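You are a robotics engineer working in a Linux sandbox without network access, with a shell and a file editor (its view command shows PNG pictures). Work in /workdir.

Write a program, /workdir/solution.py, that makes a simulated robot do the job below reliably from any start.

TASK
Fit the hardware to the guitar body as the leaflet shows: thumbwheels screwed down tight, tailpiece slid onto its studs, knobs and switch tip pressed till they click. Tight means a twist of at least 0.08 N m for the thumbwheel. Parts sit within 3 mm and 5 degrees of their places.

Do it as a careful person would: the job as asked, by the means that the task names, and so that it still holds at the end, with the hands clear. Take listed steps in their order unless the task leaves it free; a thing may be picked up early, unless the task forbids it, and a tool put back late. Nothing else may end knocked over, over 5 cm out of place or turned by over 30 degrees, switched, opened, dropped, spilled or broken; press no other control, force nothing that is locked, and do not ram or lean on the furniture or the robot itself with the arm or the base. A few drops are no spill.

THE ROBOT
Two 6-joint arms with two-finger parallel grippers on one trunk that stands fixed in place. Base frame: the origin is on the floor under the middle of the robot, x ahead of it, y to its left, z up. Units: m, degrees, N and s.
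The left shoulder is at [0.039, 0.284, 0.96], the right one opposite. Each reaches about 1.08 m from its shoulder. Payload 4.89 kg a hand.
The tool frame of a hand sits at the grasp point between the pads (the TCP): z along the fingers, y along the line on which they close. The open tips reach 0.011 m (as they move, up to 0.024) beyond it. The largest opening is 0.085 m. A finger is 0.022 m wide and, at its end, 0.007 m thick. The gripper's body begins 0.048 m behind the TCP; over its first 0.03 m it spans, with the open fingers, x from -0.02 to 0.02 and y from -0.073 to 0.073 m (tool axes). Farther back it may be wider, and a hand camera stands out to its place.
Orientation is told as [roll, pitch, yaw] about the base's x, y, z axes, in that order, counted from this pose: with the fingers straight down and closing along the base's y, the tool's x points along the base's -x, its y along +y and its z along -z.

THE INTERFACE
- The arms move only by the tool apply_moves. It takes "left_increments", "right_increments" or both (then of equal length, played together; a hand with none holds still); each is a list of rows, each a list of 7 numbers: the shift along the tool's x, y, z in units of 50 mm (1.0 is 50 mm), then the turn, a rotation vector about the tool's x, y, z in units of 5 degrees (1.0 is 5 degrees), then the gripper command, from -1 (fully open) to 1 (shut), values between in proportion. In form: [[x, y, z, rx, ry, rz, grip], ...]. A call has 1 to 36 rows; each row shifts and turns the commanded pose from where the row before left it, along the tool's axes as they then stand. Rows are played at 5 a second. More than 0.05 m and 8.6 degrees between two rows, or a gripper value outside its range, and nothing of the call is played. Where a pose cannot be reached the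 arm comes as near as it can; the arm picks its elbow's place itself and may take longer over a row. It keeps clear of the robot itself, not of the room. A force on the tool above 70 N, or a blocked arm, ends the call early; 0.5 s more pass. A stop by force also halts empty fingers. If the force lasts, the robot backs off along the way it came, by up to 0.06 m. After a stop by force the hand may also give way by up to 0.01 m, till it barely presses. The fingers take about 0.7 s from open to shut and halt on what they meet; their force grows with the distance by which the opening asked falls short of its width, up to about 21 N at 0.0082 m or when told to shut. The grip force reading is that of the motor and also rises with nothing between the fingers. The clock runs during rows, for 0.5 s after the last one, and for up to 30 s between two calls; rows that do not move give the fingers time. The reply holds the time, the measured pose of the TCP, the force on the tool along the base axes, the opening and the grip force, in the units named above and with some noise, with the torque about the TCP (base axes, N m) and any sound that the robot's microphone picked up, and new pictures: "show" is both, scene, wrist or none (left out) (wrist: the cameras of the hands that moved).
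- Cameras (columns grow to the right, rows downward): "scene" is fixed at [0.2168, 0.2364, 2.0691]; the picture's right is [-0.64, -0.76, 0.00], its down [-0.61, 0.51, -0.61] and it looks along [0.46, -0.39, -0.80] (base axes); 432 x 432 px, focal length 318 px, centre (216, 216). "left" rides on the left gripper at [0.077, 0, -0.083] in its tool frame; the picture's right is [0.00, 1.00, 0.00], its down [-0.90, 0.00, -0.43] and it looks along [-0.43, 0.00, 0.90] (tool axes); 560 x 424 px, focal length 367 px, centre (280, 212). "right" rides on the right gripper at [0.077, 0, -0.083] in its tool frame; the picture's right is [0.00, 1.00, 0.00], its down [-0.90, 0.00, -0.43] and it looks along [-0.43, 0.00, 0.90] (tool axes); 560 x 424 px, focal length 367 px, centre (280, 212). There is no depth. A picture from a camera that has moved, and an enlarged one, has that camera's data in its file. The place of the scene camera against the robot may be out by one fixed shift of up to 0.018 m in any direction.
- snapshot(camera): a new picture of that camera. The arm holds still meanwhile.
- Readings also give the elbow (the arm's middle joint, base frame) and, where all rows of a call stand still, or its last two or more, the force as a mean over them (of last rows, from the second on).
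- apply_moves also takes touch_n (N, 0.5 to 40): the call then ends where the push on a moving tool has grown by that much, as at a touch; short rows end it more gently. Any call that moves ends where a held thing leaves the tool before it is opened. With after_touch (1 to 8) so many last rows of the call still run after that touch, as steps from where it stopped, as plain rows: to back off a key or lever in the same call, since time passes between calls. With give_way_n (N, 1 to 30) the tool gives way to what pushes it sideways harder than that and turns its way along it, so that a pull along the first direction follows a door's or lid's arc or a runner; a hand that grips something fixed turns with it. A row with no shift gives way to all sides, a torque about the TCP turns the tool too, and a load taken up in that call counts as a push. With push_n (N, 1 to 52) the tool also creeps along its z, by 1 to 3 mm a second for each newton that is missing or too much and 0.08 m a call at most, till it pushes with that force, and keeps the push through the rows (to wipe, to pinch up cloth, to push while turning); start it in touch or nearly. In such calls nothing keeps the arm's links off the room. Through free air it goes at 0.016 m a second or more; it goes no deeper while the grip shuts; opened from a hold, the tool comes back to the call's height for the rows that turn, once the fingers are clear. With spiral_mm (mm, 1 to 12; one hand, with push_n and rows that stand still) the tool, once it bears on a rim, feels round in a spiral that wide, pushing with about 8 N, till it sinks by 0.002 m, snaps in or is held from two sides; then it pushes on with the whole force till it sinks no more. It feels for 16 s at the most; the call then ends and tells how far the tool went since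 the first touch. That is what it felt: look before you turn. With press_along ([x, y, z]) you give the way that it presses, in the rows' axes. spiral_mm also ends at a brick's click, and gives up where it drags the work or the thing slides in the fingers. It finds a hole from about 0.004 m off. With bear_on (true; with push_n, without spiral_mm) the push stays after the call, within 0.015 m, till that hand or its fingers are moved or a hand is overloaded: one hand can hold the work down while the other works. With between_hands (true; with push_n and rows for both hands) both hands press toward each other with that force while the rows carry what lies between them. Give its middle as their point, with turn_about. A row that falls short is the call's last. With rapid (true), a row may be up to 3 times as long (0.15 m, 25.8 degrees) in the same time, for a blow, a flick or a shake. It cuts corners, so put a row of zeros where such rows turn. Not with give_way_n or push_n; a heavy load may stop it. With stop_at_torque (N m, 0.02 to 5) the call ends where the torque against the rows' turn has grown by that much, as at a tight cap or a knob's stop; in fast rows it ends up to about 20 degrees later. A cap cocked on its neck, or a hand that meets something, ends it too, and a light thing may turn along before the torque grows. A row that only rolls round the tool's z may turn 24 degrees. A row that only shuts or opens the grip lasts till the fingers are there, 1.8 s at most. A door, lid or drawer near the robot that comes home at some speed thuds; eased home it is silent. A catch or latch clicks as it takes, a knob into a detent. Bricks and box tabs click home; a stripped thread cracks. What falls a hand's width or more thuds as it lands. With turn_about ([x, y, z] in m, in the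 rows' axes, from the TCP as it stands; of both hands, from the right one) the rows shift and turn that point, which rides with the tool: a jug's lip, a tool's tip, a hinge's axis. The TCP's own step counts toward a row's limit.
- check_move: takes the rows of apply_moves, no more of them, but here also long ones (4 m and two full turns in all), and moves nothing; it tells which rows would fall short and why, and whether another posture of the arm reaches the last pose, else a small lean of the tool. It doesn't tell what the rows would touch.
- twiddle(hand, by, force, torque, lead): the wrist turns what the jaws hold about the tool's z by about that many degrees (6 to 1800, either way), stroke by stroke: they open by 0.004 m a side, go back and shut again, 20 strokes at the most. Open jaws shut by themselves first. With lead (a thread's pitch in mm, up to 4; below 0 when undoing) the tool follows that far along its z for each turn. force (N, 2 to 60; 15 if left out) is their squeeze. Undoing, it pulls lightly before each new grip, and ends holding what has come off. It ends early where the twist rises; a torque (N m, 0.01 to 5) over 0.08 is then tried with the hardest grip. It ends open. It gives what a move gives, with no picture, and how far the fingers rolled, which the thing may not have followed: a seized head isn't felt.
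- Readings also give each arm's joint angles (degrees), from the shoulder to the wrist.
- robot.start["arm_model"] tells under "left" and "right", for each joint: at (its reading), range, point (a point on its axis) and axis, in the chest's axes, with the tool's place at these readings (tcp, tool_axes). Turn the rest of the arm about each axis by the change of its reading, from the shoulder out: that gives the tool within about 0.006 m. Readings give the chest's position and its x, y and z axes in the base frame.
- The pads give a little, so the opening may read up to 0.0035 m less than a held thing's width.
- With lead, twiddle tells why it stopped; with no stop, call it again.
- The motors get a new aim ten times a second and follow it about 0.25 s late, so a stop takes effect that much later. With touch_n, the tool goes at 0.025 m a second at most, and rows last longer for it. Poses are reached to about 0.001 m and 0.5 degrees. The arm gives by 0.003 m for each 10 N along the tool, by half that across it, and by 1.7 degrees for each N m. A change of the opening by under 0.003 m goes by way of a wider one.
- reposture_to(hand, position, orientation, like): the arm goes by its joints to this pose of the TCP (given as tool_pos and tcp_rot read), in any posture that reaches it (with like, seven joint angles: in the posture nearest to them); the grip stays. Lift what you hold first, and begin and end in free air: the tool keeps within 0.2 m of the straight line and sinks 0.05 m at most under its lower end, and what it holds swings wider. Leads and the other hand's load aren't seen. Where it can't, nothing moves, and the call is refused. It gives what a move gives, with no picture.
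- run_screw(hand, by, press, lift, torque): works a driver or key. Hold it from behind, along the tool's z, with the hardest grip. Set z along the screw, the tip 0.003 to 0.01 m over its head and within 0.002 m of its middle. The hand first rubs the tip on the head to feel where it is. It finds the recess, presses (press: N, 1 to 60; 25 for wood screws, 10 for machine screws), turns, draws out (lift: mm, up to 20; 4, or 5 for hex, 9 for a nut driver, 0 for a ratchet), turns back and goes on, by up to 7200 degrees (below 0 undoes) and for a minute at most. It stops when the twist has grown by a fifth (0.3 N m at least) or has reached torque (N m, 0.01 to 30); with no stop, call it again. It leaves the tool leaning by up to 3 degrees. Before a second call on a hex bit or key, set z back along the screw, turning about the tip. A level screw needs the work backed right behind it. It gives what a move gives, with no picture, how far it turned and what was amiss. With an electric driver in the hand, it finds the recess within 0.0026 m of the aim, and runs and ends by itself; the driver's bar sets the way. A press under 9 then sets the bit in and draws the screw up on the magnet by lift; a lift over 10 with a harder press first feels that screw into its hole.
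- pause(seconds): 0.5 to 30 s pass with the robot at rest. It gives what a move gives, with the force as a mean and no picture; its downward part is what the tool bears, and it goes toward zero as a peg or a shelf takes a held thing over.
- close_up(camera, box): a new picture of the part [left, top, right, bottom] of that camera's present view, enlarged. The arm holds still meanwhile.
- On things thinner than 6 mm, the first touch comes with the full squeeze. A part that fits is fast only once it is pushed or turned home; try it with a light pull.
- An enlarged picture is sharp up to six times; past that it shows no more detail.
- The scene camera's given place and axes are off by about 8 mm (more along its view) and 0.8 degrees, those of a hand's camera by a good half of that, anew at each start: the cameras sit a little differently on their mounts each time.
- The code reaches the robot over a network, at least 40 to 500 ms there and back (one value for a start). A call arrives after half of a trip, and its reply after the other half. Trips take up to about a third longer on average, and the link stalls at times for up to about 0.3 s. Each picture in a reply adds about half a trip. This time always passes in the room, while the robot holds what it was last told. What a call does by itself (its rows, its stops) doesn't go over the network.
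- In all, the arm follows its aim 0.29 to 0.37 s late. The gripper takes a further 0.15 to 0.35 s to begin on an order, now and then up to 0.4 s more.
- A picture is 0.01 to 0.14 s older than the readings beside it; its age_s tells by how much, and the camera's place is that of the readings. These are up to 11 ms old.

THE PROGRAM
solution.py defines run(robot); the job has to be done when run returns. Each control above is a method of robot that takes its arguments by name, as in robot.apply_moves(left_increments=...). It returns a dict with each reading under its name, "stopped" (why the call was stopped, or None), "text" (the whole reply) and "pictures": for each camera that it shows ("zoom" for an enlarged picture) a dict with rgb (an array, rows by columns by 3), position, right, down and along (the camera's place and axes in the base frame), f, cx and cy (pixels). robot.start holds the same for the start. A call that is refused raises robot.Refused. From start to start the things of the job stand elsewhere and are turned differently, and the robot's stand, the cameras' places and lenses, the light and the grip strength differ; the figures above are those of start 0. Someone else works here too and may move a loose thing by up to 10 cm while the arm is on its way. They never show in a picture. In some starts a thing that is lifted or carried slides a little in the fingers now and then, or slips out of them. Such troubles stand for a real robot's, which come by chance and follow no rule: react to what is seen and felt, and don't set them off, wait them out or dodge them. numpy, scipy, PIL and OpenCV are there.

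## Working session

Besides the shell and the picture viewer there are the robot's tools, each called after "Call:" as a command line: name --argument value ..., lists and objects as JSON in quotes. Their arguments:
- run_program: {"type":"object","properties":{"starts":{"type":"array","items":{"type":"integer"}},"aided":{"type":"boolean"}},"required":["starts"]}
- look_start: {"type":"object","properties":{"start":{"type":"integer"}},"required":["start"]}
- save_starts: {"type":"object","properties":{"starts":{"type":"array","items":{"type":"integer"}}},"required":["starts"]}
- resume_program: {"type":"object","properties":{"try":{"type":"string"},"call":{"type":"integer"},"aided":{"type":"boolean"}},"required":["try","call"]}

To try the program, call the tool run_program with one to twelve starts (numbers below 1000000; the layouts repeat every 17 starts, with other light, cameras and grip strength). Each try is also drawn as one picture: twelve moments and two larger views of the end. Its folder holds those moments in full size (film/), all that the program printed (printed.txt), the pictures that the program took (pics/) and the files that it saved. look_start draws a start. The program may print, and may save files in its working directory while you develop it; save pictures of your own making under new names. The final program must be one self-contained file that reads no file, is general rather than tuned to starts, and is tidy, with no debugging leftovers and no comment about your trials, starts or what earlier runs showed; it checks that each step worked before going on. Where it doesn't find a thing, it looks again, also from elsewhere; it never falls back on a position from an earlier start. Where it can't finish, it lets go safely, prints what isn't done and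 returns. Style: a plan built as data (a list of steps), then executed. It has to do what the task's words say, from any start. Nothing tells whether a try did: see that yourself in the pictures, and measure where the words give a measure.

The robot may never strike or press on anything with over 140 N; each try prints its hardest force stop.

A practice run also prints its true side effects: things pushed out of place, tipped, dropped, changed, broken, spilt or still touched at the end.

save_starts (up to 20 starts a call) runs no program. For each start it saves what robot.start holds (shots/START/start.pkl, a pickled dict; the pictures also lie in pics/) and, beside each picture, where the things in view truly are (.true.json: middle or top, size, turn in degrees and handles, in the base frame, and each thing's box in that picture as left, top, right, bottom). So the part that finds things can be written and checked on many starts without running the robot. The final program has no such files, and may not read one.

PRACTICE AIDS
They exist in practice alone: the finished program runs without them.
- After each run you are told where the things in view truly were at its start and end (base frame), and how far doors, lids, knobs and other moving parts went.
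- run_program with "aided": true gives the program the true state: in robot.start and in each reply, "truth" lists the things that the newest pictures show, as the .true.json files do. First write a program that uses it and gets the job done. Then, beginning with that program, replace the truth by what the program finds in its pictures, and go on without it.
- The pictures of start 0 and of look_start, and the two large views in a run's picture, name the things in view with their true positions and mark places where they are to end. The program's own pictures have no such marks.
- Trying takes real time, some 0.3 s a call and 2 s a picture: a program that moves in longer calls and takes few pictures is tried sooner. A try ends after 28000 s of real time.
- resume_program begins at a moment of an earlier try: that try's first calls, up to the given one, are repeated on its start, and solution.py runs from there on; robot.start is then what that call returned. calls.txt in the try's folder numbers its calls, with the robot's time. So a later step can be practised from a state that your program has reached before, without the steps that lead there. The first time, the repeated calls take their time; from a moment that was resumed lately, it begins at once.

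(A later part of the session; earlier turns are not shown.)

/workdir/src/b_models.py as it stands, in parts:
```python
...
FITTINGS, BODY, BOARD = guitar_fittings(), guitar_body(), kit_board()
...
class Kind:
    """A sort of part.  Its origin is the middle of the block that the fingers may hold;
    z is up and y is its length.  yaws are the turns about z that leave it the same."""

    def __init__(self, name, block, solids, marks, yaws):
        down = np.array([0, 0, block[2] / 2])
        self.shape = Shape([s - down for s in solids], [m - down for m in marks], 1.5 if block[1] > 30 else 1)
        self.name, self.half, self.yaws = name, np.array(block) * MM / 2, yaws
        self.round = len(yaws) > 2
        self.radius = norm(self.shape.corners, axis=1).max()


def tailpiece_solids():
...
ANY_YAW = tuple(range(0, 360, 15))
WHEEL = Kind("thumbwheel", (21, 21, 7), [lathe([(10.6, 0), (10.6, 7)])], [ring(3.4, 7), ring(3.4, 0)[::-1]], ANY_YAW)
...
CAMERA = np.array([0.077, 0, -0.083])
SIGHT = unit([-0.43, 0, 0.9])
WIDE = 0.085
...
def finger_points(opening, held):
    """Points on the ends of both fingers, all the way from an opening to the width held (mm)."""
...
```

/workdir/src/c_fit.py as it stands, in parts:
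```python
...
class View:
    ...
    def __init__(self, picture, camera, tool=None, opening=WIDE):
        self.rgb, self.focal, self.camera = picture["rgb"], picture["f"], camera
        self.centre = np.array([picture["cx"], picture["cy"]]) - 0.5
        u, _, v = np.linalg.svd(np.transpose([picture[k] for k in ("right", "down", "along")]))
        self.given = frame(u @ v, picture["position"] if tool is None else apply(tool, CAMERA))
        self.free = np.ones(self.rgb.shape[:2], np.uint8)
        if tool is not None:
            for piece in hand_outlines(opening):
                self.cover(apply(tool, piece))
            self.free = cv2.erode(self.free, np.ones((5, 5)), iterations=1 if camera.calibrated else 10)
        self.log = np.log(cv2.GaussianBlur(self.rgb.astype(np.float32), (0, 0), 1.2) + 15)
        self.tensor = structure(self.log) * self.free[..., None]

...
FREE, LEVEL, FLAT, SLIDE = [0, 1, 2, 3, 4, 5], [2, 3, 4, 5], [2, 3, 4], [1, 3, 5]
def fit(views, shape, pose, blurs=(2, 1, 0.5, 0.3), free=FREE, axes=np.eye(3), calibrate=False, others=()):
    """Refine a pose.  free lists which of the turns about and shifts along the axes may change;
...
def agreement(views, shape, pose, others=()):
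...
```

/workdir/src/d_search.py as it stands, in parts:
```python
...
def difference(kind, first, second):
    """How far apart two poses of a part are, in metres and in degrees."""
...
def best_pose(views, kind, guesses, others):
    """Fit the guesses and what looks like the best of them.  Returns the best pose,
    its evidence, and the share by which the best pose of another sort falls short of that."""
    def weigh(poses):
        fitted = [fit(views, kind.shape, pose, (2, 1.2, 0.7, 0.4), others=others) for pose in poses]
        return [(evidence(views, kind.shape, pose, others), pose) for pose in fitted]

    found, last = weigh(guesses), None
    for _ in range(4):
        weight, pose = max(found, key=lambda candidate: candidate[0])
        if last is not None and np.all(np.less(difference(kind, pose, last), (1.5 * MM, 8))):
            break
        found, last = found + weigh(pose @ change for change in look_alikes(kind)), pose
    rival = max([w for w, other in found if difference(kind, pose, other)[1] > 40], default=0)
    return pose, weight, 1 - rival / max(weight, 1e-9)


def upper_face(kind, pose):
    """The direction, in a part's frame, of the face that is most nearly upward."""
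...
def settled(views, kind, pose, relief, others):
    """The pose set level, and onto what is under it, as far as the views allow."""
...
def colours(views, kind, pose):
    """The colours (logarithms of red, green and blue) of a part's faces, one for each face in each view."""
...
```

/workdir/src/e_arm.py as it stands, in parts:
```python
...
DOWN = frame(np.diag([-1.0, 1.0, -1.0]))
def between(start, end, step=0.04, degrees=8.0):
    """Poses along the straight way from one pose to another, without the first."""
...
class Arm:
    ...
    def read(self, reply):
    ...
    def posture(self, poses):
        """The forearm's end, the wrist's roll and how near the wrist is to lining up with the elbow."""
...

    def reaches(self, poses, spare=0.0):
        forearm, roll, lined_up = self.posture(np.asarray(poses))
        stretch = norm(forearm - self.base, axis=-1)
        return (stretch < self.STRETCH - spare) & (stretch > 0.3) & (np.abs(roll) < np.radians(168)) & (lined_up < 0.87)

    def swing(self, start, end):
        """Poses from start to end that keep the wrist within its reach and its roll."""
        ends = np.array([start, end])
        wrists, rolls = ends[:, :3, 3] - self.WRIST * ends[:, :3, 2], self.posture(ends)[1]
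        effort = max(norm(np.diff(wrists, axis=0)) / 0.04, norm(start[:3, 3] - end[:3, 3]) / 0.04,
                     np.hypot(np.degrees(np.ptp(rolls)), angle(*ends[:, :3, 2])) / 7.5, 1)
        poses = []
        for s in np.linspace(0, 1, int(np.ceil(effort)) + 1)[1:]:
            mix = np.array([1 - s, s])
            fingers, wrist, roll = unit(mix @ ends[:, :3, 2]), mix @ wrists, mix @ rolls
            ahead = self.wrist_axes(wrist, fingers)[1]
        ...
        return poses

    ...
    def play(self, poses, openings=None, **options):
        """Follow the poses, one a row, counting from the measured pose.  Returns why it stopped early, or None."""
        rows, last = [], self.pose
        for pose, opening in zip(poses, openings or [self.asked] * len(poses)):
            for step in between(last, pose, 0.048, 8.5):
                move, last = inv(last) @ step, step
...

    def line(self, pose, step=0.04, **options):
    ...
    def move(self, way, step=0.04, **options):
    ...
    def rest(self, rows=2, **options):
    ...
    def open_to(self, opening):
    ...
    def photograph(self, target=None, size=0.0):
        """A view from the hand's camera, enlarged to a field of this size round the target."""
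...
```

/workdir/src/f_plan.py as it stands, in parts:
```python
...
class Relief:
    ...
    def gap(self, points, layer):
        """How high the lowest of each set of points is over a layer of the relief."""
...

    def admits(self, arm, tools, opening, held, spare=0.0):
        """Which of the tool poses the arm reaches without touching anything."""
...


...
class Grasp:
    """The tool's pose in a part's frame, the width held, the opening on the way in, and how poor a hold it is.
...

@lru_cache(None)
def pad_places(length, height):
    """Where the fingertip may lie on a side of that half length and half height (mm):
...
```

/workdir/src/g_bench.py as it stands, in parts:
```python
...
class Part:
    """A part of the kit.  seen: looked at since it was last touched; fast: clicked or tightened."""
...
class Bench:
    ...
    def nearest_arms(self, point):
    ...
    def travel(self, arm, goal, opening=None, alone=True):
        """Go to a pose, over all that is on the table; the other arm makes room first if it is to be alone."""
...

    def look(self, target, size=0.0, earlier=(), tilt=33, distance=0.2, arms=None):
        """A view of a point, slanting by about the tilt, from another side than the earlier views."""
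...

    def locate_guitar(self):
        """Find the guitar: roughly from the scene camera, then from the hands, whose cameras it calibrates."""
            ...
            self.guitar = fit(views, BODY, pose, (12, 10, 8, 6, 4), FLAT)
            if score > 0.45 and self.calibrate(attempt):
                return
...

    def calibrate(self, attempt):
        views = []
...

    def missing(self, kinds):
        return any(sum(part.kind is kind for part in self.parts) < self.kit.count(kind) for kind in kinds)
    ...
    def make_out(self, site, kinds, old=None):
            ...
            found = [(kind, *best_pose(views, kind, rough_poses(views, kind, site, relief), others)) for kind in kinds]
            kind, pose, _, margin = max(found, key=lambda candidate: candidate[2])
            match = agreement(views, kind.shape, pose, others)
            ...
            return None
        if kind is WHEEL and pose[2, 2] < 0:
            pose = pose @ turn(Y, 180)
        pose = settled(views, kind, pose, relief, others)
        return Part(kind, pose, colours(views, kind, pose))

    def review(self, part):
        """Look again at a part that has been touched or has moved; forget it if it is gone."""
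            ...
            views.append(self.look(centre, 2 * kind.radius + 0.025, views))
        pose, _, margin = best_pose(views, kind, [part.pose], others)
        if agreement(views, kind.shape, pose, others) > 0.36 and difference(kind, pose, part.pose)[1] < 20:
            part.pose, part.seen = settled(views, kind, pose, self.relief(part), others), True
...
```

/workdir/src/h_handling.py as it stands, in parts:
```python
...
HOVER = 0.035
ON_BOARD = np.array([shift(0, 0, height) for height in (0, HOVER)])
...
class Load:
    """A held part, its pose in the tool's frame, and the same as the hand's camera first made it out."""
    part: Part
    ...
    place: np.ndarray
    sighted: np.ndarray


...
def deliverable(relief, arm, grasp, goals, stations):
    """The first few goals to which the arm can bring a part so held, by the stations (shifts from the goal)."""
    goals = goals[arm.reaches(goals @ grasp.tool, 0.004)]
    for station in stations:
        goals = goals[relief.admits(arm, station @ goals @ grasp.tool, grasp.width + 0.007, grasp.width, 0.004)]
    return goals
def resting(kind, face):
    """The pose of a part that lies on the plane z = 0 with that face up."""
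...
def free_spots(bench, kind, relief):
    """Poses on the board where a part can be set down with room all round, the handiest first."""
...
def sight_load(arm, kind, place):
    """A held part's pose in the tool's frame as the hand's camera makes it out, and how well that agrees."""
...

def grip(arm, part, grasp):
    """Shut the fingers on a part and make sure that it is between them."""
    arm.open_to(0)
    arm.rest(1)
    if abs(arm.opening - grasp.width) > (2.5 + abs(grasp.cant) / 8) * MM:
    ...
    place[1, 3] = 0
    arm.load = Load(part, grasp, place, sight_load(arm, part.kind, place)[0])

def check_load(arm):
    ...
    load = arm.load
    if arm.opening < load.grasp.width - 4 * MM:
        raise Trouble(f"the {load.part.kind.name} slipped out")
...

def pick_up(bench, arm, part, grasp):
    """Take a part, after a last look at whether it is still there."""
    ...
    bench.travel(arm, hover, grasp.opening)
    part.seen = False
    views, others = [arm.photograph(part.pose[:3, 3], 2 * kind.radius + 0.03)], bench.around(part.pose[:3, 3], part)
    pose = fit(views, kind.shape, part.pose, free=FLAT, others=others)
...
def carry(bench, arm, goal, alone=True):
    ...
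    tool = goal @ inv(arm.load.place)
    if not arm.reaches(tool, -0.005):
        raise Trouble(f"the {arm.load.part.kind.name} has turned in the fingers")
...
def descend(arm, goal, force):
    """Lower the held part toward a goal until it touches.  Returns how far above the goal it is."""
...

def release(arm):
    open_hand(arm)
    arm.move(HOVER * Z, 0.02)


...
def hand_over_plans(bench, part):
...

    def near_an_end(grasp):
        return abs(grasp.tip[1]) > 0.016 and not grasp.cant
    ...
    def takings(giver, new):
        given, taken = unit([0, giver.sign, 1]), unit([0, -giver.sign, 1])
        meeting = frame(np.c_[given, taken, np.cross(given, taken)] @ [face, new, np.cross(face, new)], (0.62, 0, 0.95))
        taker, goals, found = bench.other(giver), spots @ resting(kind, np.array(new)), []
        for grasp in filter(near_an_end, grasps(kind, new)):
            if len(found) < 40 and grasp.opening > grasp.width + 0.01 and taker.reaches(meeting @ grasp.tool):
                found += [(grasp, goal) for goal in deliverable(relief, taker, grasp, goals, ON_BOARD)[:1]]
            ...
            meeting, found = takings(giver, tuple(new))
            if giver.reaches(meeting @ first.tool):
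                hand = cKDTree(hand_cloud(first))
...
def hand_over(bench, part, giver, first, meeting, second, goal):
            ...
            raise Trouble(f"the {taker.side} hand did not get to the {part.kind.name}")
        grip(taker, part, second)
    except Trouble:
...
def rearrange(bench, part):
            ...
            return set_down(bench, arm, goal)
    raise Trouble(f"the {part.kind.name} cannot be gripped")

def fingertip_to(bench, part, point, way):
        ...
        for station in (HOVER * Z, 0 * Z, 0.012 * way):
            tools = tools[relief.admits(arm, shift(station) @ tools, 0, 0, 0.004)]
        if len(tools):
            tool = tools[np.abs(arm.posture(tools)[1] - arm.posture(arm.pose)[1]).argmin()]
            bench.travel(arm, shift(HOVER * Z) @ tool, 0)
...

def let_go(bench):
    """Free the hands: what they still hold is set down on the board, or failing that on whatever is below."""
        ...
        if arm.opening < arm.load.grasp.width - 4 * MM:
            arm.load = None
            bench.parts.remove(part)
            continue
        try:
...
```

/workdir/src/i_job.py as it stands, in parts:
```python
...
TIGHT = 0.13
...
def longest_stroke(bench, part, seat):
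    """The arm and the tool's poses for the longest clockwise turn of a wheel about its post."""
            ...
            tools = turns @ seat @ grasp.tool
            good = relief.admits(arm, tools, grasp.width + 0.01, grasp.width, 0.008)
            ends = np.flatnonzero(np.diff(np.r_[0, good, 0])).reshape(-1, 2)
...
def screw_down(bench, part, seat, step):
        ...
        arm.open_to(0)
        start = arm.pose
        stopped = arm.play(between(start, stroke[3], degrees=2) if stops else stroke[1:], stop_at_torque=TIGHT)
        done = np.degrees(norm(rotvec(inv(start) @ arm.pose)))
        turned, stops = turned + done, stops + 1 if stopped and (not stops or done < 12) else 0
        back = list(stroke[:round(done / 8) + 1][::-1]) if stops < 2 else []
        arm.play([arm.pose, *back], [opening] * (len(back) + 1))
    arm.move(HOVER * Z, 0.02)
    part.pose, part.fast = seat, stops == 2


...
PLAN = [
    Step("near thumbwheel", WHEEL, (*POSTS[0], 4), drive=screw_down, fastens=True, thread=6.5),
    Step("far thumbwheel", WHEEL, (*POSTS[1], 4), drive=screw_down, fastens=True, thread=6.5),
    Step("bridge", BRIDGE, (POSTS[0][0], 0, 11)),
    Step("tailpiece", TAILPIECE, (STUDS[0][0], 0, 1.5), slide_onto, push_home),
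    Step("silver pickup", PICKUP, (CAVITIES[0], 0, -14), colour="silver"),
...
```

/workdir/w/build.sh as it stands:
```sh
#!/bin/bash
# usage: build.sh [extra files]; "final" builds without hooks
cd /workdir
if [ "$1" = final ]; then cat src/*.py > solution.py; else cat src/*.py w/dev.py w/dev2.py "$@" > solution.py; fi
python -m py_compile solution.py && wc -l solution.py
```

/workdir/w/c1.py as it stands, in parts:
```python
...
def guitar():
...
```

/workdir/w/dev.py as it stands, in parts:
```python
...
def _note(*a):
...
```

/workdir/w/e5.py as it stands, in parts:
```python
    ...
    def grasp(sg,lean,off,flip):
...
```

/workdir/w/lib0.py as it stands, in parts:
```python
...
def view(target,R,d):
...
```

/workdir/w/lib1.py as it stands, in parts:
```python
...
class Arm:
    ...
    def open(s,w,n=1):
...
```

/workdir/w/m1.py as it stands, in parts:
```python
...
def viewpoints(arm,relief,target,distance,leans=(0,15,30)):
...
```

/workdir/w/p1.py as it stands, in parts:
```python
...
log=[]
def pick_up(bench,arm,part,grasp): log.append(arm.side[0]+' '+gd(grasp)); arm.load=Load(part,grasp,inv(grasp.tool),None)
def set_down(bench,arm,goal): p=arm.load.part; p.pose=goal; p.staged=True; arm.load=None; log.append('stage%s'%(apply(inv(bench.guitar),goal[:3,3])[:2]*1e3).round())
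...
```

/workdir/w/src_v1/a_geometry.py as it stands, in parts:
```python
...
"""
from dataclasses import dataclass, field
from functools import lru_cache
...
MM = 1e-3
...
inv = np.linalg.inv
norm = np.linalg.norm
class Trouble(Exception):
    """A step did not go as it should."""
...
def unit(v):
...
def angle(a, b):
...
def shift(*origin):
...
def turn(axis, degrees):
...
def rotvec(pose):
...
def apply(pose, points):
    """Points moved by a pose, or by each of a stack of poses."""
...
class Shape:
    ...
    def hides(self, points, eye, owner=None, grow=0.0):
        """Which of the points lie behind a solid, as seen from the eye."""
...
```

View /workdir/w/v.png

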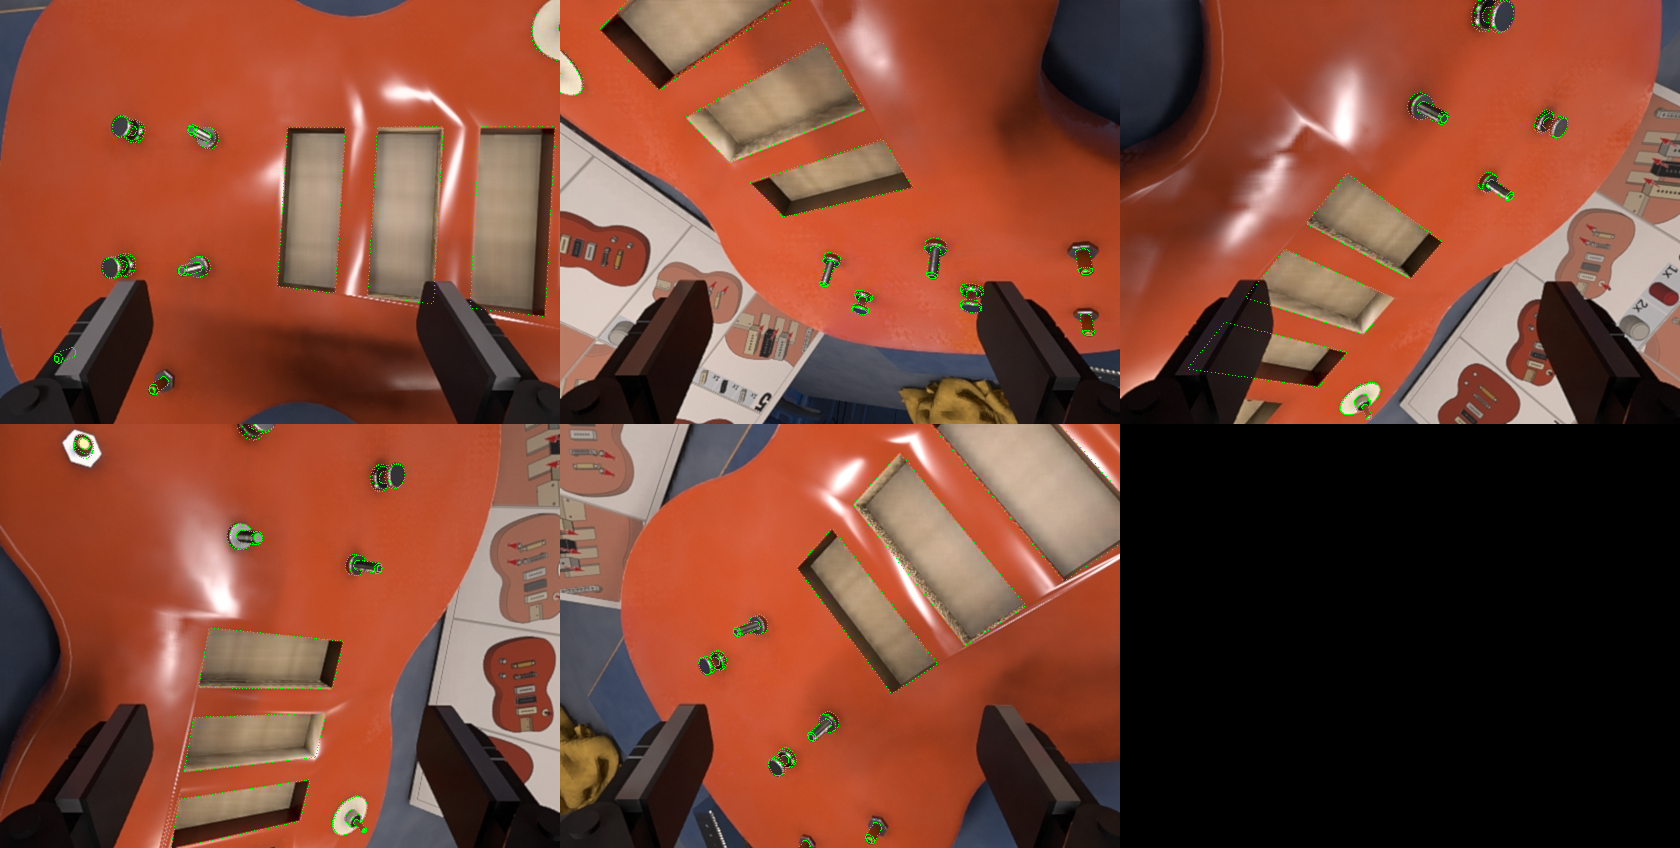

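```bash
cd /workdir; python - <<'EOF'
def sub(p,*pairs):
    s=open(p).read()
    for a,b in pairs:
        if isinstance(a,tuple):
            i=s.index(a[0]); j=s.index(a[1],i); s=s[:i]+b+s[j:]
        else:
            assert a in s,(p,a); s=s.replace(a,b)
    open(p,'w').write(s)
open('w/ed.py','w').write('''def sub(p,*pairs):
    p='/workdir/'+p; s=open(p).read()
    for a,b in pairs:
        if isinstance(a,tuple):
            i=s.index(a[0]); j=s.index(a[1],i) if a[1] else len(s); s=s[:i]+b+s[j:]
        else:
            assert a in s,(p,a); s=s.replace(a,b)
    open(p,'w').write(s)
''')
sub('src/c_fit.py',('''        self.rgb, self.focal, self.camera = picture["rgb"], picture["f"], camera
''','''        self.rgb, self.focal, self.camera, self.tool = picture["rgb"], picture["f"], camera, tool
'''))
sub('src/d_search.py',('''    return pose, weight, 1 - rival / max(weight, 1e-9)''','''    if kind is WHEEL and pose[2, 2] < 0:
        pose = pose @ turn(Y, 180)
    return pose, weight, 1 - rival / max(weight, 1)'''))
sub('src/e_arm.py',('''    def reaches(self, poses, spare=0.0):
''','''    def reaches(self, poses, spare=0):
        """Which poses are within reach, with so many millimetres of stretch and degrees of roll to spare."""
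'''),('''        return (stretch < self.STRETCH - spare) & (stretch > 0.3) & (np.abs(roll) < np.radians(168)) & (lined_up < 0.87)''',
'''        return ((stretch < self.STRETCH - spare * MM) & (stretch > 0.3)
                & (np.abs(roll) < np.radians(168 - spare)) & (lined_up < 0.87))'''))
sub('src/f_plan.py',('opening, held, spare=0.0):','opening, held, spare=0):'))
sub('src/g_bench.py',
(('    def look(self','    def locate_guitar'),'''    def viewpoints(self, arm, target, distance):
        """The tool poses from which the arm's camera sees a point from that far."""
        relief, out = self.relief(), unit((target - arm.base) * [1, 1, 0])
        turns = np.array([turn(np.cross(out, Z), lean) @ turn(out, sideways) @ turn(Z, yaw)
                          for lean, sideways, yaw in product((-15, 0, 15, 30, 45), (0, -28, 28), ANY_YAW)])
        tools = shift(target) @ turns @ DOWN @ shift(-CAMERA - distance * SIGHT)
        tools = tools[relief.admits(arm, tools, WIDE, WIDE, 5)]
        tools = tools[relief.gap(apply(tools, finger_points(85, 85)), relief.wide) > 0.016]
        eyes, point = apply(inv(self.guitar) @ tools, CAMERA), apply(inv(self.guitar), target)
        return tools[~BODY.hides(eyes, point + 3 * MM * Z, grow=-2 * MM)] if len(tools) else tools

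    def look(self, target, size=0.0, earlier=(), tilt=33, distance=0.2, arms=None):
        """A view of a point, slanting by about the tilt, from another side than the earlier views."""
        for arm in arms or self.nearest_arms(target):
            tools = self.viewpoints(arm, target, distance)
            if len(tools):
                sights = tools[:, :3, :3] @ SIGHT
                cost = np.abs(angle(sights, -Z) - tilt) / 10 + arm.effort(tools)
                cost += sum(np.maximum(45 - angle(sights, target - view.eye), 0) / 6 for view in earlier)
                self.travel(arm, tools[cost.argmin()], WIDE)
                return arm.photograph(target if size else None, size)
        raise Trouble("there is nowhere to look from")

'''),
(('    def calibrate(self','    def missing'),'''    def varied_views(self, arm, target):
        """Views with the hand turned about every axis, so that the camera's offsets can be told from the target's."""
        tools, views = self.viewpoints(arm, target, 0.2), []
        tools = tools[angle(tools[:, :3, :3] @ SIGHT, -Z) < 56]
        while len(tools) and len(views) < 6:
            mean = (tools[:, :3, :3] + sum(view.tool[:3, :3] for view in views)) / (len(views) + 1)
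            sameness = (np.linalg.svd(mean, compute_uv=False) ** 6).sum(1)
            self.travel(arm, tools[(sameness + 0.02 * arm.effort(tools)).argmin()], WIDE)
            views.append(arm.photograph())
        return views

    def calibrate(self, target):
        """Fit the guitar's pose and the cameras' mounts together.  Returns whether both hands see it in one place."""
        views, poses = [], []
        for arm in self.arms[::-1]:
            own = self.varied_views(arm, target)
            pose = fit(own, FITTINGS, self.guitar, (5, 4, 3), FLAT)
            pose = fit(own, FITTINGS, pose, (3, 3, 2, 2, 1, 1, 0.5, 0.3, 0.3), LEVEL, calibrate=True)
            if agreement(own, FITTINGS, pose) < 0.3:
                return False
            self.guitar, arm.camera.calibrated, views, poses = pose, True, views + own, poses + [pose]
        self.guitar = fit(views, FITTINGS, self.guitar, (1, 0.5, 0.3, 0.3), LEVEL, calibrate=True)
        return norm(poses[0][:3, 3] - poses[1][:3, 3]) < 4 * MM

'''),
('self.calibrate(attempt):','self.calibrate(apply(self.guitar, (0.015 * attempt - 0.06) * X)):'),
(('            kind, pose, _, margin = max(found','    def review'),'''            kind, pose, weight, margin = max(found, key=lambda candidate: candidate[2])
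            if weight < 0.5 * kind.enough or weight > 1.5 * kind.enough and margin > 0.15:
                break
            site = shift(pose[:3, 3] - site[:3, 3]) @ site
        if weight < kind.enough or relief.gap(apply(pose, kind.shape.points), relief.inner) < -5 * MM:
            return None
        pose = settled(views, kind, pose, relief, others)
        return Part(kind, pose, colours(views, kind, pose))

'''),
('''        pose, _, margin = best_pose(views, kind, [part.pose], others)
        if agreement(views, kind.shape, pose, others) > 0.36 and difference(kind, pose, part.pose)[1] < 20:''',
'''        pose, weight, margin = best_pose(views, kind, [part.pose], others)
        if weight > kind.enough and difference(kind, pose, part.pose)[1] < 20:'''),
)
sub('src/b_models.py',('''        self.radius = norm(self.shape.corners, axis=1).max()
''','''        self.radius = norm(self.shape.corners, axis=1).max()
        self.enough = 22 if self.round else 40
'''),('''z is up and y is its length.  yaws are the turns about z that leave it the same."""''','''z is up and y is its length.  yaws are the turns about z that leave it the same;
    enough is the evidence that it takes to believe that one is there."""'''))
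sub('src/e_arm.py',('''    def swing(self''','''    def effort(self, poses):
        """How far the wrist has to roll and lean to get to these poses."""
        rolls = self.posture(poses)[1] - self.posture(self.pose)[1]
        return 0.5 * np.abs(rolls) + angle(poses[:, :3, 2], self.pose[:3, 2]) / 100

    def swing(self'''),('''        effort = max(norm(np.diff''','''        rows = max(norm(np.diff'''),('''                     np.hypot(np.degrees(np.ptp''','''                   np.hypot(np.degrees(np.ptp'''),('np.ceil(effort)','np.ceil(rows)'))
sub('src/h_handling.py',
('''    """A held part, its pose in the tool's frame, and the same as the hand's camera first made it out."""''','''    """A held part, its pose in the tool's frame, and a pose in which it can always be put back."""'''),
('''    sighted: np.ndarray
''','''    refuge: np.ndarray

    def is_in(self, arm):
        return arm.opening > self.grasp.width - 4 * MM
'''),
('goals @ grasp.tool, 0.004)]','goals @ grasp.tool, 4)]'),('grasp.width, 0.004)]','grasp.width, 4)]'),('0, 0, 0.004)]','0, 0, 4)]'),
('def grip(arm, part, grasp):','def grip(arm, part, grasp, refuge):'),
('sight_load(arm, part.kind, place)[0])','refuge)'),
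(('    if arm.opening < load.grasp.width - 4 * MM:','def pick_up'),'''    if not load.is_in(arm):
        raise Trouble(f"the {load.part.kind.name} slipped out")
    sighted, match = sight_load(arm, load.part.kind, load.place)
    if match < 0.25:
        raise Trouble(f"the {load.part.kind.name} is not held as it was")
    distance, turned = difference(load.part.kind, sighted, load.place)
    across = norm(np.cross(sighted[:3, 3] - load.place[:3, 3], unit(load.place[:3, 3] - CAMERA)))
    if across > 1.3 * MM or distance > 4.5 * MM or turned > 4.5:
        load.place = sighted


'''),
('''    grip(arm, part, grasp)
''','''    grip(arm, part, grasp, part.pose)
'''),('grip(taker, part, second)','grip(taker, part, second, goal)'),
('arm.reaches(tool, -0.005)','arm.reaches(tool, -6)'),
('''@ [face, new, np.cross(face, new)], (0.62, 0, 0.95))''','''@ [face, new, np.cross(face, new)], middle)'''),
('''    def near_an_end(grasp):''','''    middle = bench.guitar[:3, 3] * (1, 0, 1) + (-0.13, 0, 0.06)

    def near_an_end(grasp):'''),
('''            if len(found) < 40 and grasp.opening > grasp.width + 0.01 and taker.reaches(meeting @ grasp.tool):''',
'''            if len(found) < 40 and grasp.opening > grasp.width + 0.01 and at_ease(taker, meeting, grasp):'''),
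('if giver.reaches(meeting @ first.tool):','if at_ease(giver, meeting, first):'),
('''    @lru_cache(None)
    def takings''','''    def at_ease(arm, meeting, grasp):
        return relief.admits(arm, meeting @ grasp.tool, grasp.opening, grasp.width, 12)[0]

    @lru_cache(None)
    def takings'''),
('''    raise Trouble(f"the {part.kind.name} cannot be gripped")''','''    part.seen = False
    raise Trouble(f"the {part.kind.name} cannot be gripped")'''),
('''tools[np.abs(arm.posture(tools)[1] - arm.posture(arm.pose)[1]).argmin()]''','tools[arm.effort(tools).argmin()]'),
(('def let_go','        release(arm)\n'),'''def put_back(bench, arm):
    """Set the held part down on a free spot, or where it came from.  The fingers open only once it is down."""
    load, kind, relief = arm.load, arm.load.part.kind, bench.relief()
    held = Grasp(inv(load.place), arm.opening, arm.opening)
    spots = free_spots(bench, kind, relief) @ resting(kind, upper_face(kind, load.refuge))
    for goal in (*deliverable(relief, arm, held, spots, ON_BOARD)[:1], load.refuge):
        if bench.travel(arm, shift(HOVER * Z) @ goal @ held.tool, strict=False):
            down = descend(arm, shift(-4 * MM * Z) @ goal, 3) < 0.014
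            if down or not load.is_in(arm):
                return release(arm)
    raise Trouble(f"the {kind.name} could not be set down")


def let_go(bench):
    """Free the hands.  A part that has slipped out is forgotten, so that it will be searched for."""
    for arm in bench.arms:
        if arm.load and arm.load.is_in(arm):
            put_back(bench, arm)
        elif arm.load:
            bench.parts.remove(arm.load.part)
            arm.load = None
'''),
('''            arm.load = None
        release(arm)
''','''            arm.load = None
'''),
)
sub('src/h_handling.py',(('    for goal in (*deliverable','    raise Trouble(f"the {kind.name} could not'),'''    for goal in (*deliverable(relief, arm, held, spots, ON_BOARD)[:1], load.refuge):
        with suppress(Trouble):
            bench.travel(arm, shift(HOVER * Z) @ goal @ held.tool)
            if descend(arm, shift(-4 * MM * Z) @ goal, 3) < 0.014:
                return release(arm)
        if not load.is_in(arm):
            return let_go(bench)
'''))
sub('src/a_geometry.py',('from dataclasses import','from contextlib import suppress\nfrom dataclasses import'))
sub('src/i_job.py',
('good = relief.admits(arm, tools, grasp.width + 0.01, grasp.width, 0.008)','good = relief.admits(arm, shift(-2 * MM * Z) @ tools, grasp.width + 0.01, grasp.width, 6)'),
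(('        arm.open_to(0)\n        start = arm.pose','    arm.move(HOVER * Z, 0.02)\n    part.pose'),'''        start = arm.pose
        poses = [start, *(between(start, stroke[3], degrees=2) if stops else stroke[1:])]
        stopped = arm.play(poses, [0] * len(poses), stop_at_torque=TIGHT)
        done = np.degrees(norm(rotvec(inv(start) @ arm.pose)))
        turned, stops = turned + done, stops + 1 if stopped and (not stops or done < 12) else 0
        arm.open_to(opening)
        if stops < 2:
            arm.play(stroke[:max(round(done / 8), 1)][::-1])
'''))
sub('src/e_arm.py',('[self.asked] * len(poses)):','[self.asked] * len(poses)):'))
sub('w/p1.py',('inv(grasp.tool),None)','inv(grasp.tool),part.pose)'))
EOF
cat > w/x1.py <<'EOF'
_sd=screw_down
def screw_down(b,part,seat,step):
    _sd(b,part,seat,step)
    if step.name.startswith('far') and part.fast:
        arm,stroke=longest_stroke(b,part,seat); arm.line(shift(.014*Z)@stroke[0]); arm.line(stroke[0],touch_n=4); arm.open_to(0); arm.rest()
        _note('SLIPTEST grip',_SPY.last[arm.side+'_gripper_force'])
        for p in between(arm.pose,stroke[2],degrees=3):
            arm.line(p); _note('SLIPTEST',(arm.torque+np.cross(arm.pose[:3,3]-seat[:3,3],arm.force))[2].round(3))
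        arm.open_to(.031); arm.move(HOVER*Z)
PLAN[1].drive=screw_down
EOF
tail -32 src/h_handling.py; w/build.sh w/x1.py; cd w;  (python p1.py 1 3 4 > o1.txt 2>&1 &  python p1.py 12 14 16 5 > o2.txt 2>&1; wait); cat o1.txt o2.txt
```

```text
        if len(tools):
            tool = tools[arm.effort(tools).argmin()]
            bench.travel(arm, shift(HOVER * Z) @ tool, 0)
            if arm.line(tool, touch_n=4):
                raise Trouble(f"the fingertip met something at the {part.kind.name}")
            return arm
    raise Trouble(f"the {part.kind.name} is out of a fingertip's reach")


def put_back(bench, arm):
    """Set the held part down on a free spot, or where it came from.  The fingers open only once it is down."""
    load, kind, relief = arm.load, arm.load.part.kind, bench.relief()
    held = Grasp(inv(load.place), arm.opening, arm.opening)
    spots = free_spots(bench, kind, relief) @ resting(kind, upper_face(kind, load.refuge))
    for goal in (*deliverable(relief, arm, held, spots, ON_BOARD)[:1], load.refuge):
        with suppress(Trouble):
            bench.travel(arm, shift(HOVER * Z) @ goal @ held.tool)
            if descend(arm, shift(-4 * MM * Z) @ goal, 3) < 0.014:
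                return release(arm)
        if not load.is_in(arm):
            return let_go(bench)
    raise Trouble(f"the {kind.name} could not be set down")


def let_go(bench):
    """Free the hands.  A part that has slipped out is forgotten, so that it will be searched for."""
    for arm in bench.arms:
        if arm.load and arm.load.is_in(arm):
            put_back(bench, arm)
        elif arm.load:
            bench.parts.remove(arm.load.part)
            arm.load = None
1754 solution.py
1 [ 0.89 -0.09] 5s stroke l 184 lean 0 stroke l 120 lean 32 
   tailpiece: HO r c2.0 lean16 op7 off-18 > c1.7 lean0 op7 off20 | l c0.9 lean8 op7 off1
3 [0.83 0.01] 3s stroke l 184 lean 0 stroke l 184 lean 0 
   tailpiece: HO r c1.7 lean0 op7 off-20 > c2.0 lean16 op7 off18 | HO r c1.7 lean0 op7 off-20 > c2.0 lean16 op7 off18 | l c0.7 lean0 op7 off-0 
   second knob: r c1.8 lean24 op7 off0 | stage[260. -80.] | r c1.1 lean8 op7 off-1
4 [ 0.89 -0.09] 3s stroke l 184 lean 0 stroke l 120 lean 32 
   tailpiece: HO r c2.6 lean0 op3 off20 > c2.0 lean16 op7 off-18 | l c0.8 lean8 op7 off1
12 [0.83 0.01] 5s stroke l 184 lean 0 stroke l 184 lean 0 
   silver pickup: HO l c1.7 lean0 op7 off-20 > c2.0 lean16 op7 off18 | l c0.8 lean0 op7 off0
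14 [ 0.89 -0.04] 3s stroke l 184 lean 0 stroke l 112 lean 16 
   tailpiece: HO r c1.7 lean0 op7 off-20 > c2.0 lean16 op7 off18 | l c0.7 lean0 op7 off-0
16 [0.89 0.01] 4s stroke l 184 lean 0 stroke l 120 lean 8 
   tailpiece: r c0.7 lean0 op7 off0 | stage[  20. -170.] | l c0.7 lean0 op7 off-0 
   silver pickup: HO r c1.7 lean0 op7 off20 > c2.0 lean16 op7 off-18 | l c0.9 lean8 op7 off-1
5 [0.83 0.06] 2s stroke l 184 lean 0 stroke l 184 lean 0 
   tailpiece: HO r c1.9 lean8 op7 off-19 > c1.8 lean8 op7 off19 | l c0.7 lean0 op7 off-0
```

```bash
cd /workdir && ls && wc -l src/*.py solution.py && cat w/build.sh && cat w/x1.py
```

```text
__pycache__
pics
runs
shots
solution.py
src
start0
w
   153 src/a_geometry.py
   136 src/b_models.py
   161 src/c_fit.py
   241 src/d_search.py
   128 src/e_arm.py
   121 src/f_plan.py
   208 src/g_bench.py
   303 src/h_handling.py
   212 src/i_job.py
  1754 solution.py
  3417 total
#!/bin/bash
# usage: build.sh [extra files]; "final" builds without hooks
cd /workdir
if [ "$1" = final ]; then cat src/*.py > solution.py; else cat src/*.py w/dev.py w/dev2.py "$@" > solution.py; fi
python -m py_compile solution.py && wc -l solution.py
_sd=screw_down
def screw_down(b,part,seat,step):
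    _sd(b,part,seat,step)
    if step.name.startswith('far') and part.fast:
        arm,stroke=longest_stroke(b,part,seat); arm.line(shift(.014*Z)@stroke[0]); arm.line(stroke[0],touch_n=4); arm.open_to(0); arm.rest()
        _note('SLIPTEST grip',_SPY.last[arm.side+'_gripper_force'])
        for p in between(arm.pose,stroke[2],degrees=3):
            arm.line(p); _note('SLIPTEST',(arm.torque+np.cross(arm.pose[:3,3]-seat[:3,3],arm.force))[2].round(3))
        arm.open_to(.031); arm.move(HOVER*Z)
PLAN[1].drive=screw_down
```

```bash
cd /workdir && cat src/i_job.py
```

```text
# --------------------------------------------------------------------- job

BEHIND = 0.022
TIGHT = 0.13


def lower_into(bench, arm, seat, step):
    """Lower the held part onto its post or into its cavity, feeling for the way if it lands on the rim."""
    part, clicks, goal = arm.load.part, arm.clicks, shift(step.thread * MM * Z) @ seat
    carry(bench, arm, shift(0.028 * Z) @ goal)
    arm.line(shift(0.018 * Z) @ goal @ inv(arm.load.place))
    height = descend(arm, goal, 3)
    if height > 5 * MM:
        arm.press(-Z, 9, spiral_mm=5)
        height = -short_of(arm, goal)[2]
    if height > 0.5 * MM and not step.thread:
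        height = descend(arm, goal, 8)
    if height > 6 * MM:
        arm.move(0.02 * Z)
        raise Trouble(f"the {step.name} did not go in")
    part.fast = arm.clicks > clicks
    release(arm)


def slide_onto(bench, arm, seat, step):
    """Feel for the guitar's top behind the studs, and slide the held tailpiece onto them just above it."""
    ahead = bench.guitar[:3, 0]
    start = shift(-BEHIND * ahead) @ seat
    carry(bench, arm, shift(0.025 * Z) @ start)
    arm.line(shift(0.008 * Z) @ start @ inv(arm.load.place))
    if descend(arm, shift(-2 * MM * Z) @ start, 3) > 4 * MM:
        raise Trouble(f"something is in the way of the {step.name}")
    goal = shift((2 * MM - short_of(arm, seat)[2]) * Z) @ seat @ inv(arm.load.place)
    arm.line(shift((7 * MM - BEHIND) * ahead) @ goal)
    for force in (5, 9):
        arm.line(shift(2 * MM * ahead) @ goal, touch_n=force)
    if short_of(arm, seat) @ ahead > 3 * MM:
        arm.line(shift(-BEHIND * ahead) @ goal)
        raise Trouble(f"the {step.name} did not slide on")
    release(arm)


def push(bench, part, point, way, force):
    arm = fingertip_to(bench, part, point, way)
    part.seen, start, clicks = False, arm.pose, arm.clicks
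    arm.move(0.022 * way, touch_n=force)
    part.fast = part.fast or arm.clicks > clicks
    arm.line(start)
    arm.move(HOVER * Z)


def press_home(bench, part, seat, step):
    """Press a part down with a fingertip."""
    push(bench, part, apply(part.pose, part.kind.half * Z), -Z, 18)
    part.pose = seat


def push_home(bench, part, seat, step):
    """Push the tailpiece toward the neck with a fingertip."""
    push(bench, part, apply(part.pose, part.kind.half * (-1, 0, 0.3)), bench.guitar[:3, 0], 8)
    part.pose = seat


def longest_stroke(bench, part, seat):
    """The arm and the tool's poses for the longest clockwise turn of a wheel about its post."""
    relief, plans = bench.relief(part), []
    turns = np.array([turn_about(seat[:3, 3], Z, -yaw) for yaw in range(0, 720, 8)])
    for arm, grasp in product(bench.arms, grasps(WHEEL, tuple(Z))):
        if grasp.tool[0, 1] > 0.999 and grasp.opening < grasp.width + 0.01 and grasp.cost < 4:
            tools = turns @ seat @ grasp.tool
            good = relief.admits(arm, shift(-2 * MM * Z) @ tools, grasp.width + 0.01, grasp.width, 6)
            ends = np.flatnonzero(np.diff(np.r_[0, good, 0])).reshape(-1, 2)
            plans += [(grasp.cost + 30 / min(last - first, 24), arm, tools[first:last][:24]) for first, last in ends]
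    if not plans:
        raise Trouble("the thumbwheel is out of reach")
    return min(plans, key=lambda plan: plan[0])[1:]


def screw_down(bench, part, seat, step):
    """Turn a wheel down its post, stroke by stroke, until a fresh grip meets the twist of a tight one at once."""
    arm, stroke = longest_stroke(bench, part, seat)
    opening, turned, stops = 2 * part.kind.half[0] + 0.01, 0, 0
    bench.travel(arm, shift(HOVER * Z) @ stroke[0], opening)
    part.seen = False
    arm.line(shift(0.014 * Z) @ stroke[0])
    arm.line(stroke[0], touch_n=4)
    if norm(arm.pose[:3, 3] - stroke[0][:3, 3]) > 2.5 * MM:
        raise Trouble(f"the fingers met something at the {step.name}")
    while stops < 2 and turned < 360 * (step.thread + 2):
        start = arm.pose
        poses = [start, *(between(start, stroke[3], degrees=2) if stops else stroke[1:])]
        stopped = arm.play(poses, [0] * len(poses), stop_at_torque=TIGHT)
        done = np.degrees(norm(rotvec(inv(start) @ arm.pose)))
        turned, stops = turned + done, stops + 1 if stopped and (not stops or done < 12) else 0
        arm.open_to(opening)
        if stops < 2:
            arm.play(stroke[:max(round(done / 8), 1)][::-1])
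    arm.move(HOVER * Z, 0.02)
    part.pose, part.fast = seat, stops == 2


@dataclass
class Step:
    """A part and its seat (mm in the guitar's frame, z being that of its underside); how it is
    put there, and how it is driven home.  thread: the length to be screwed; fastens: it must click or be tight."""
    name: str
    kind: Kind
    seat: tuple
    put: callable = lower_into
    drive: callable = press_home
    fastens: bool = False
    thread: float = 0.0
    colour: str = None


PLAN = [
    Step("near thumbwheel", WHEEL, (*POSTS[0], 4), drive=screw_down, fastens=True, thread=6.5),
    Step("far thumbwheel", WHEEL, (*POSTS[1], 4), drive=screw_down, fastens=True, thread=6.5),
    Step("bridge", BRIDGE, (POSTS[0][0], 0, 11)),
    Step("tailpiece", TAILPIECE, (STUDS[0][0], 0, 1.5), slide_onto, push_home),
    Step("silver pickup", PICKUP, (CAVITIES[0], 0, -14), colour="silver"),
    Step("black pickup", PICKUP, (CAVITIES[1], 0, -14), colour="black"),
    Step("cream pickup", PICKUP, (CAVITIES[2], 0, -14), colour="cream"),
    Step("switch tip", TIP, (*SWITCH, 7), fastens=True),
    Step("first knob", KNOB, (*POTS[0], 3.2), fastens=True),
    Step("second knob", KNOB, (*POTS[1], 3.2), fastens=True),
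]


def likeness(colour, part):
    """How much a pickup looks like one of that colour, as against the others."""
    brightness, warmth = part.colours.mean(1), part.colours[:, 0] - part.colours[:, 2]
    return {"black": -5 * brightness.mean(), "silver": 0,
            "cream": 4 * np.median(warmth) + 0.5 * brightness.mean() - brightness.std()}[colour]


def choose_part(bench, steps, seat):
    """The loose part for the first of the remaining steps; the table is searched if it is not known."""
    step = steps[0]
    if bench.missing([step.kind]):
        bench.survey()
    loose = [part for part in bench.parts if part.kind is step.kind and not part.fitted]
    if not loose or step.colour and bench.missing([step.kind]):
        raise Trouble(f"a {step.kind.name} was not found")
    if not step.colour:
        return min(loose, key=lambda part: norm(part.pose[:3, 3] - seat[:3, 3]) - 0.02 * part.staged)
    wanted = [later.colour for later in steps if later.colour]
    return max(permutations(loose), key=lambda parts: sum(map(likeness, wanted, parts)))[0]


def direct_route(bench, part, seat, step):
    """An arm, a grasp and a turn of the seat by which a part can go straight there, or None."""
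    relief, stations = bench.relief(part), list(ON_BOARD)
    seats = np.array([seat @ turn(Z, yaw) for yaw in part.kind.yaws])
    stations[0] = shift(step.thread * MM * Z)
    if step.put is slide_onto:
        stations += [shift(-BEHIND * bench.guitar[:3, 0] + height * Z) for height in (-2 * MM, HOVER)]
    for arm, grasp in holds(bench, part, relief, lambda grasp: not grasp.cant and (part.staged or grasp.cost < 3)):
        goals = deliverable(relief, arm, grasp, seats, stations)
        if len(goals):
            rolls = arm.posture(goals @ grasp.tool)[1]
            return arm, grasp, goals[np.abs(rolls - arm.posture(part.pose @ grasp.tool)[1] / 2).argmin()]
    return None


def advance(bench, steps):
    """Do the next thing that the first of the remaining steps needs.  Returns whether that step is done."""
    step = steps[0]
    seat = bench.guitar @ shift(np.multiply(step.seat, MM) + step.kind.half * Z)
    part = choose_part(bench, steps, seat)
    if not part.seen:
        bench.review(part)
    offset, turned = apply(inv(seat), part.pose[:3, 3]), difference(part.kind, part.pose, seat)[1]
    face = upper_face(part.kind, part.pose)
    if norm(offset[:2]) < 2.2 * MM and abs(offset[2]) < 1.6 * MM and turned < 4 and (part.fast or not step.fastens):
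        part.fitted = True
    elif norm(offset[:2]) < 4 * MM and offset[2] < (step.thread + 6) * MM and turned < 12:
        step.drive(bench, part, seat, step)
    elif face[2] > 0.5 and (route := direct_route(bench, part, seat, step)):
        arm, grasp, goal = route
        pick_up(bench, arm, part, grasp)
        step.put(bench, arm, goal, step)
    else:
        rearrange(bench, part)
    return part.fitted


def carry_out(bench, steps):
    """Work at the first of the remaining steps until it is seen to be done.  Returns whether it is."""
    for _ in range(12):
        try:
            if advance(bench, steps):
                return True
        except (Trouble, bench.robot.Refused) as trouble:
            print(f"{steps[0].name}: {trouble}")
            let_go(bench)
    return False


def run(robot):
    bench, steps = Bench(robot, [step.kind for step in PLAN]), list(PLAN)
    try:
        bench.locate_guitar()
        while steps and carry_out(bench, steps):
            steps.pop(0)
        for arm in bench.arms:
            bench.park(arm)
    except (Trouble, robot.Refused) as trouble:
        print(trouble)
    print("Not done: " + ", ".join(step.name for step in steps) if steps else "All the hardware is fitted.")
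```

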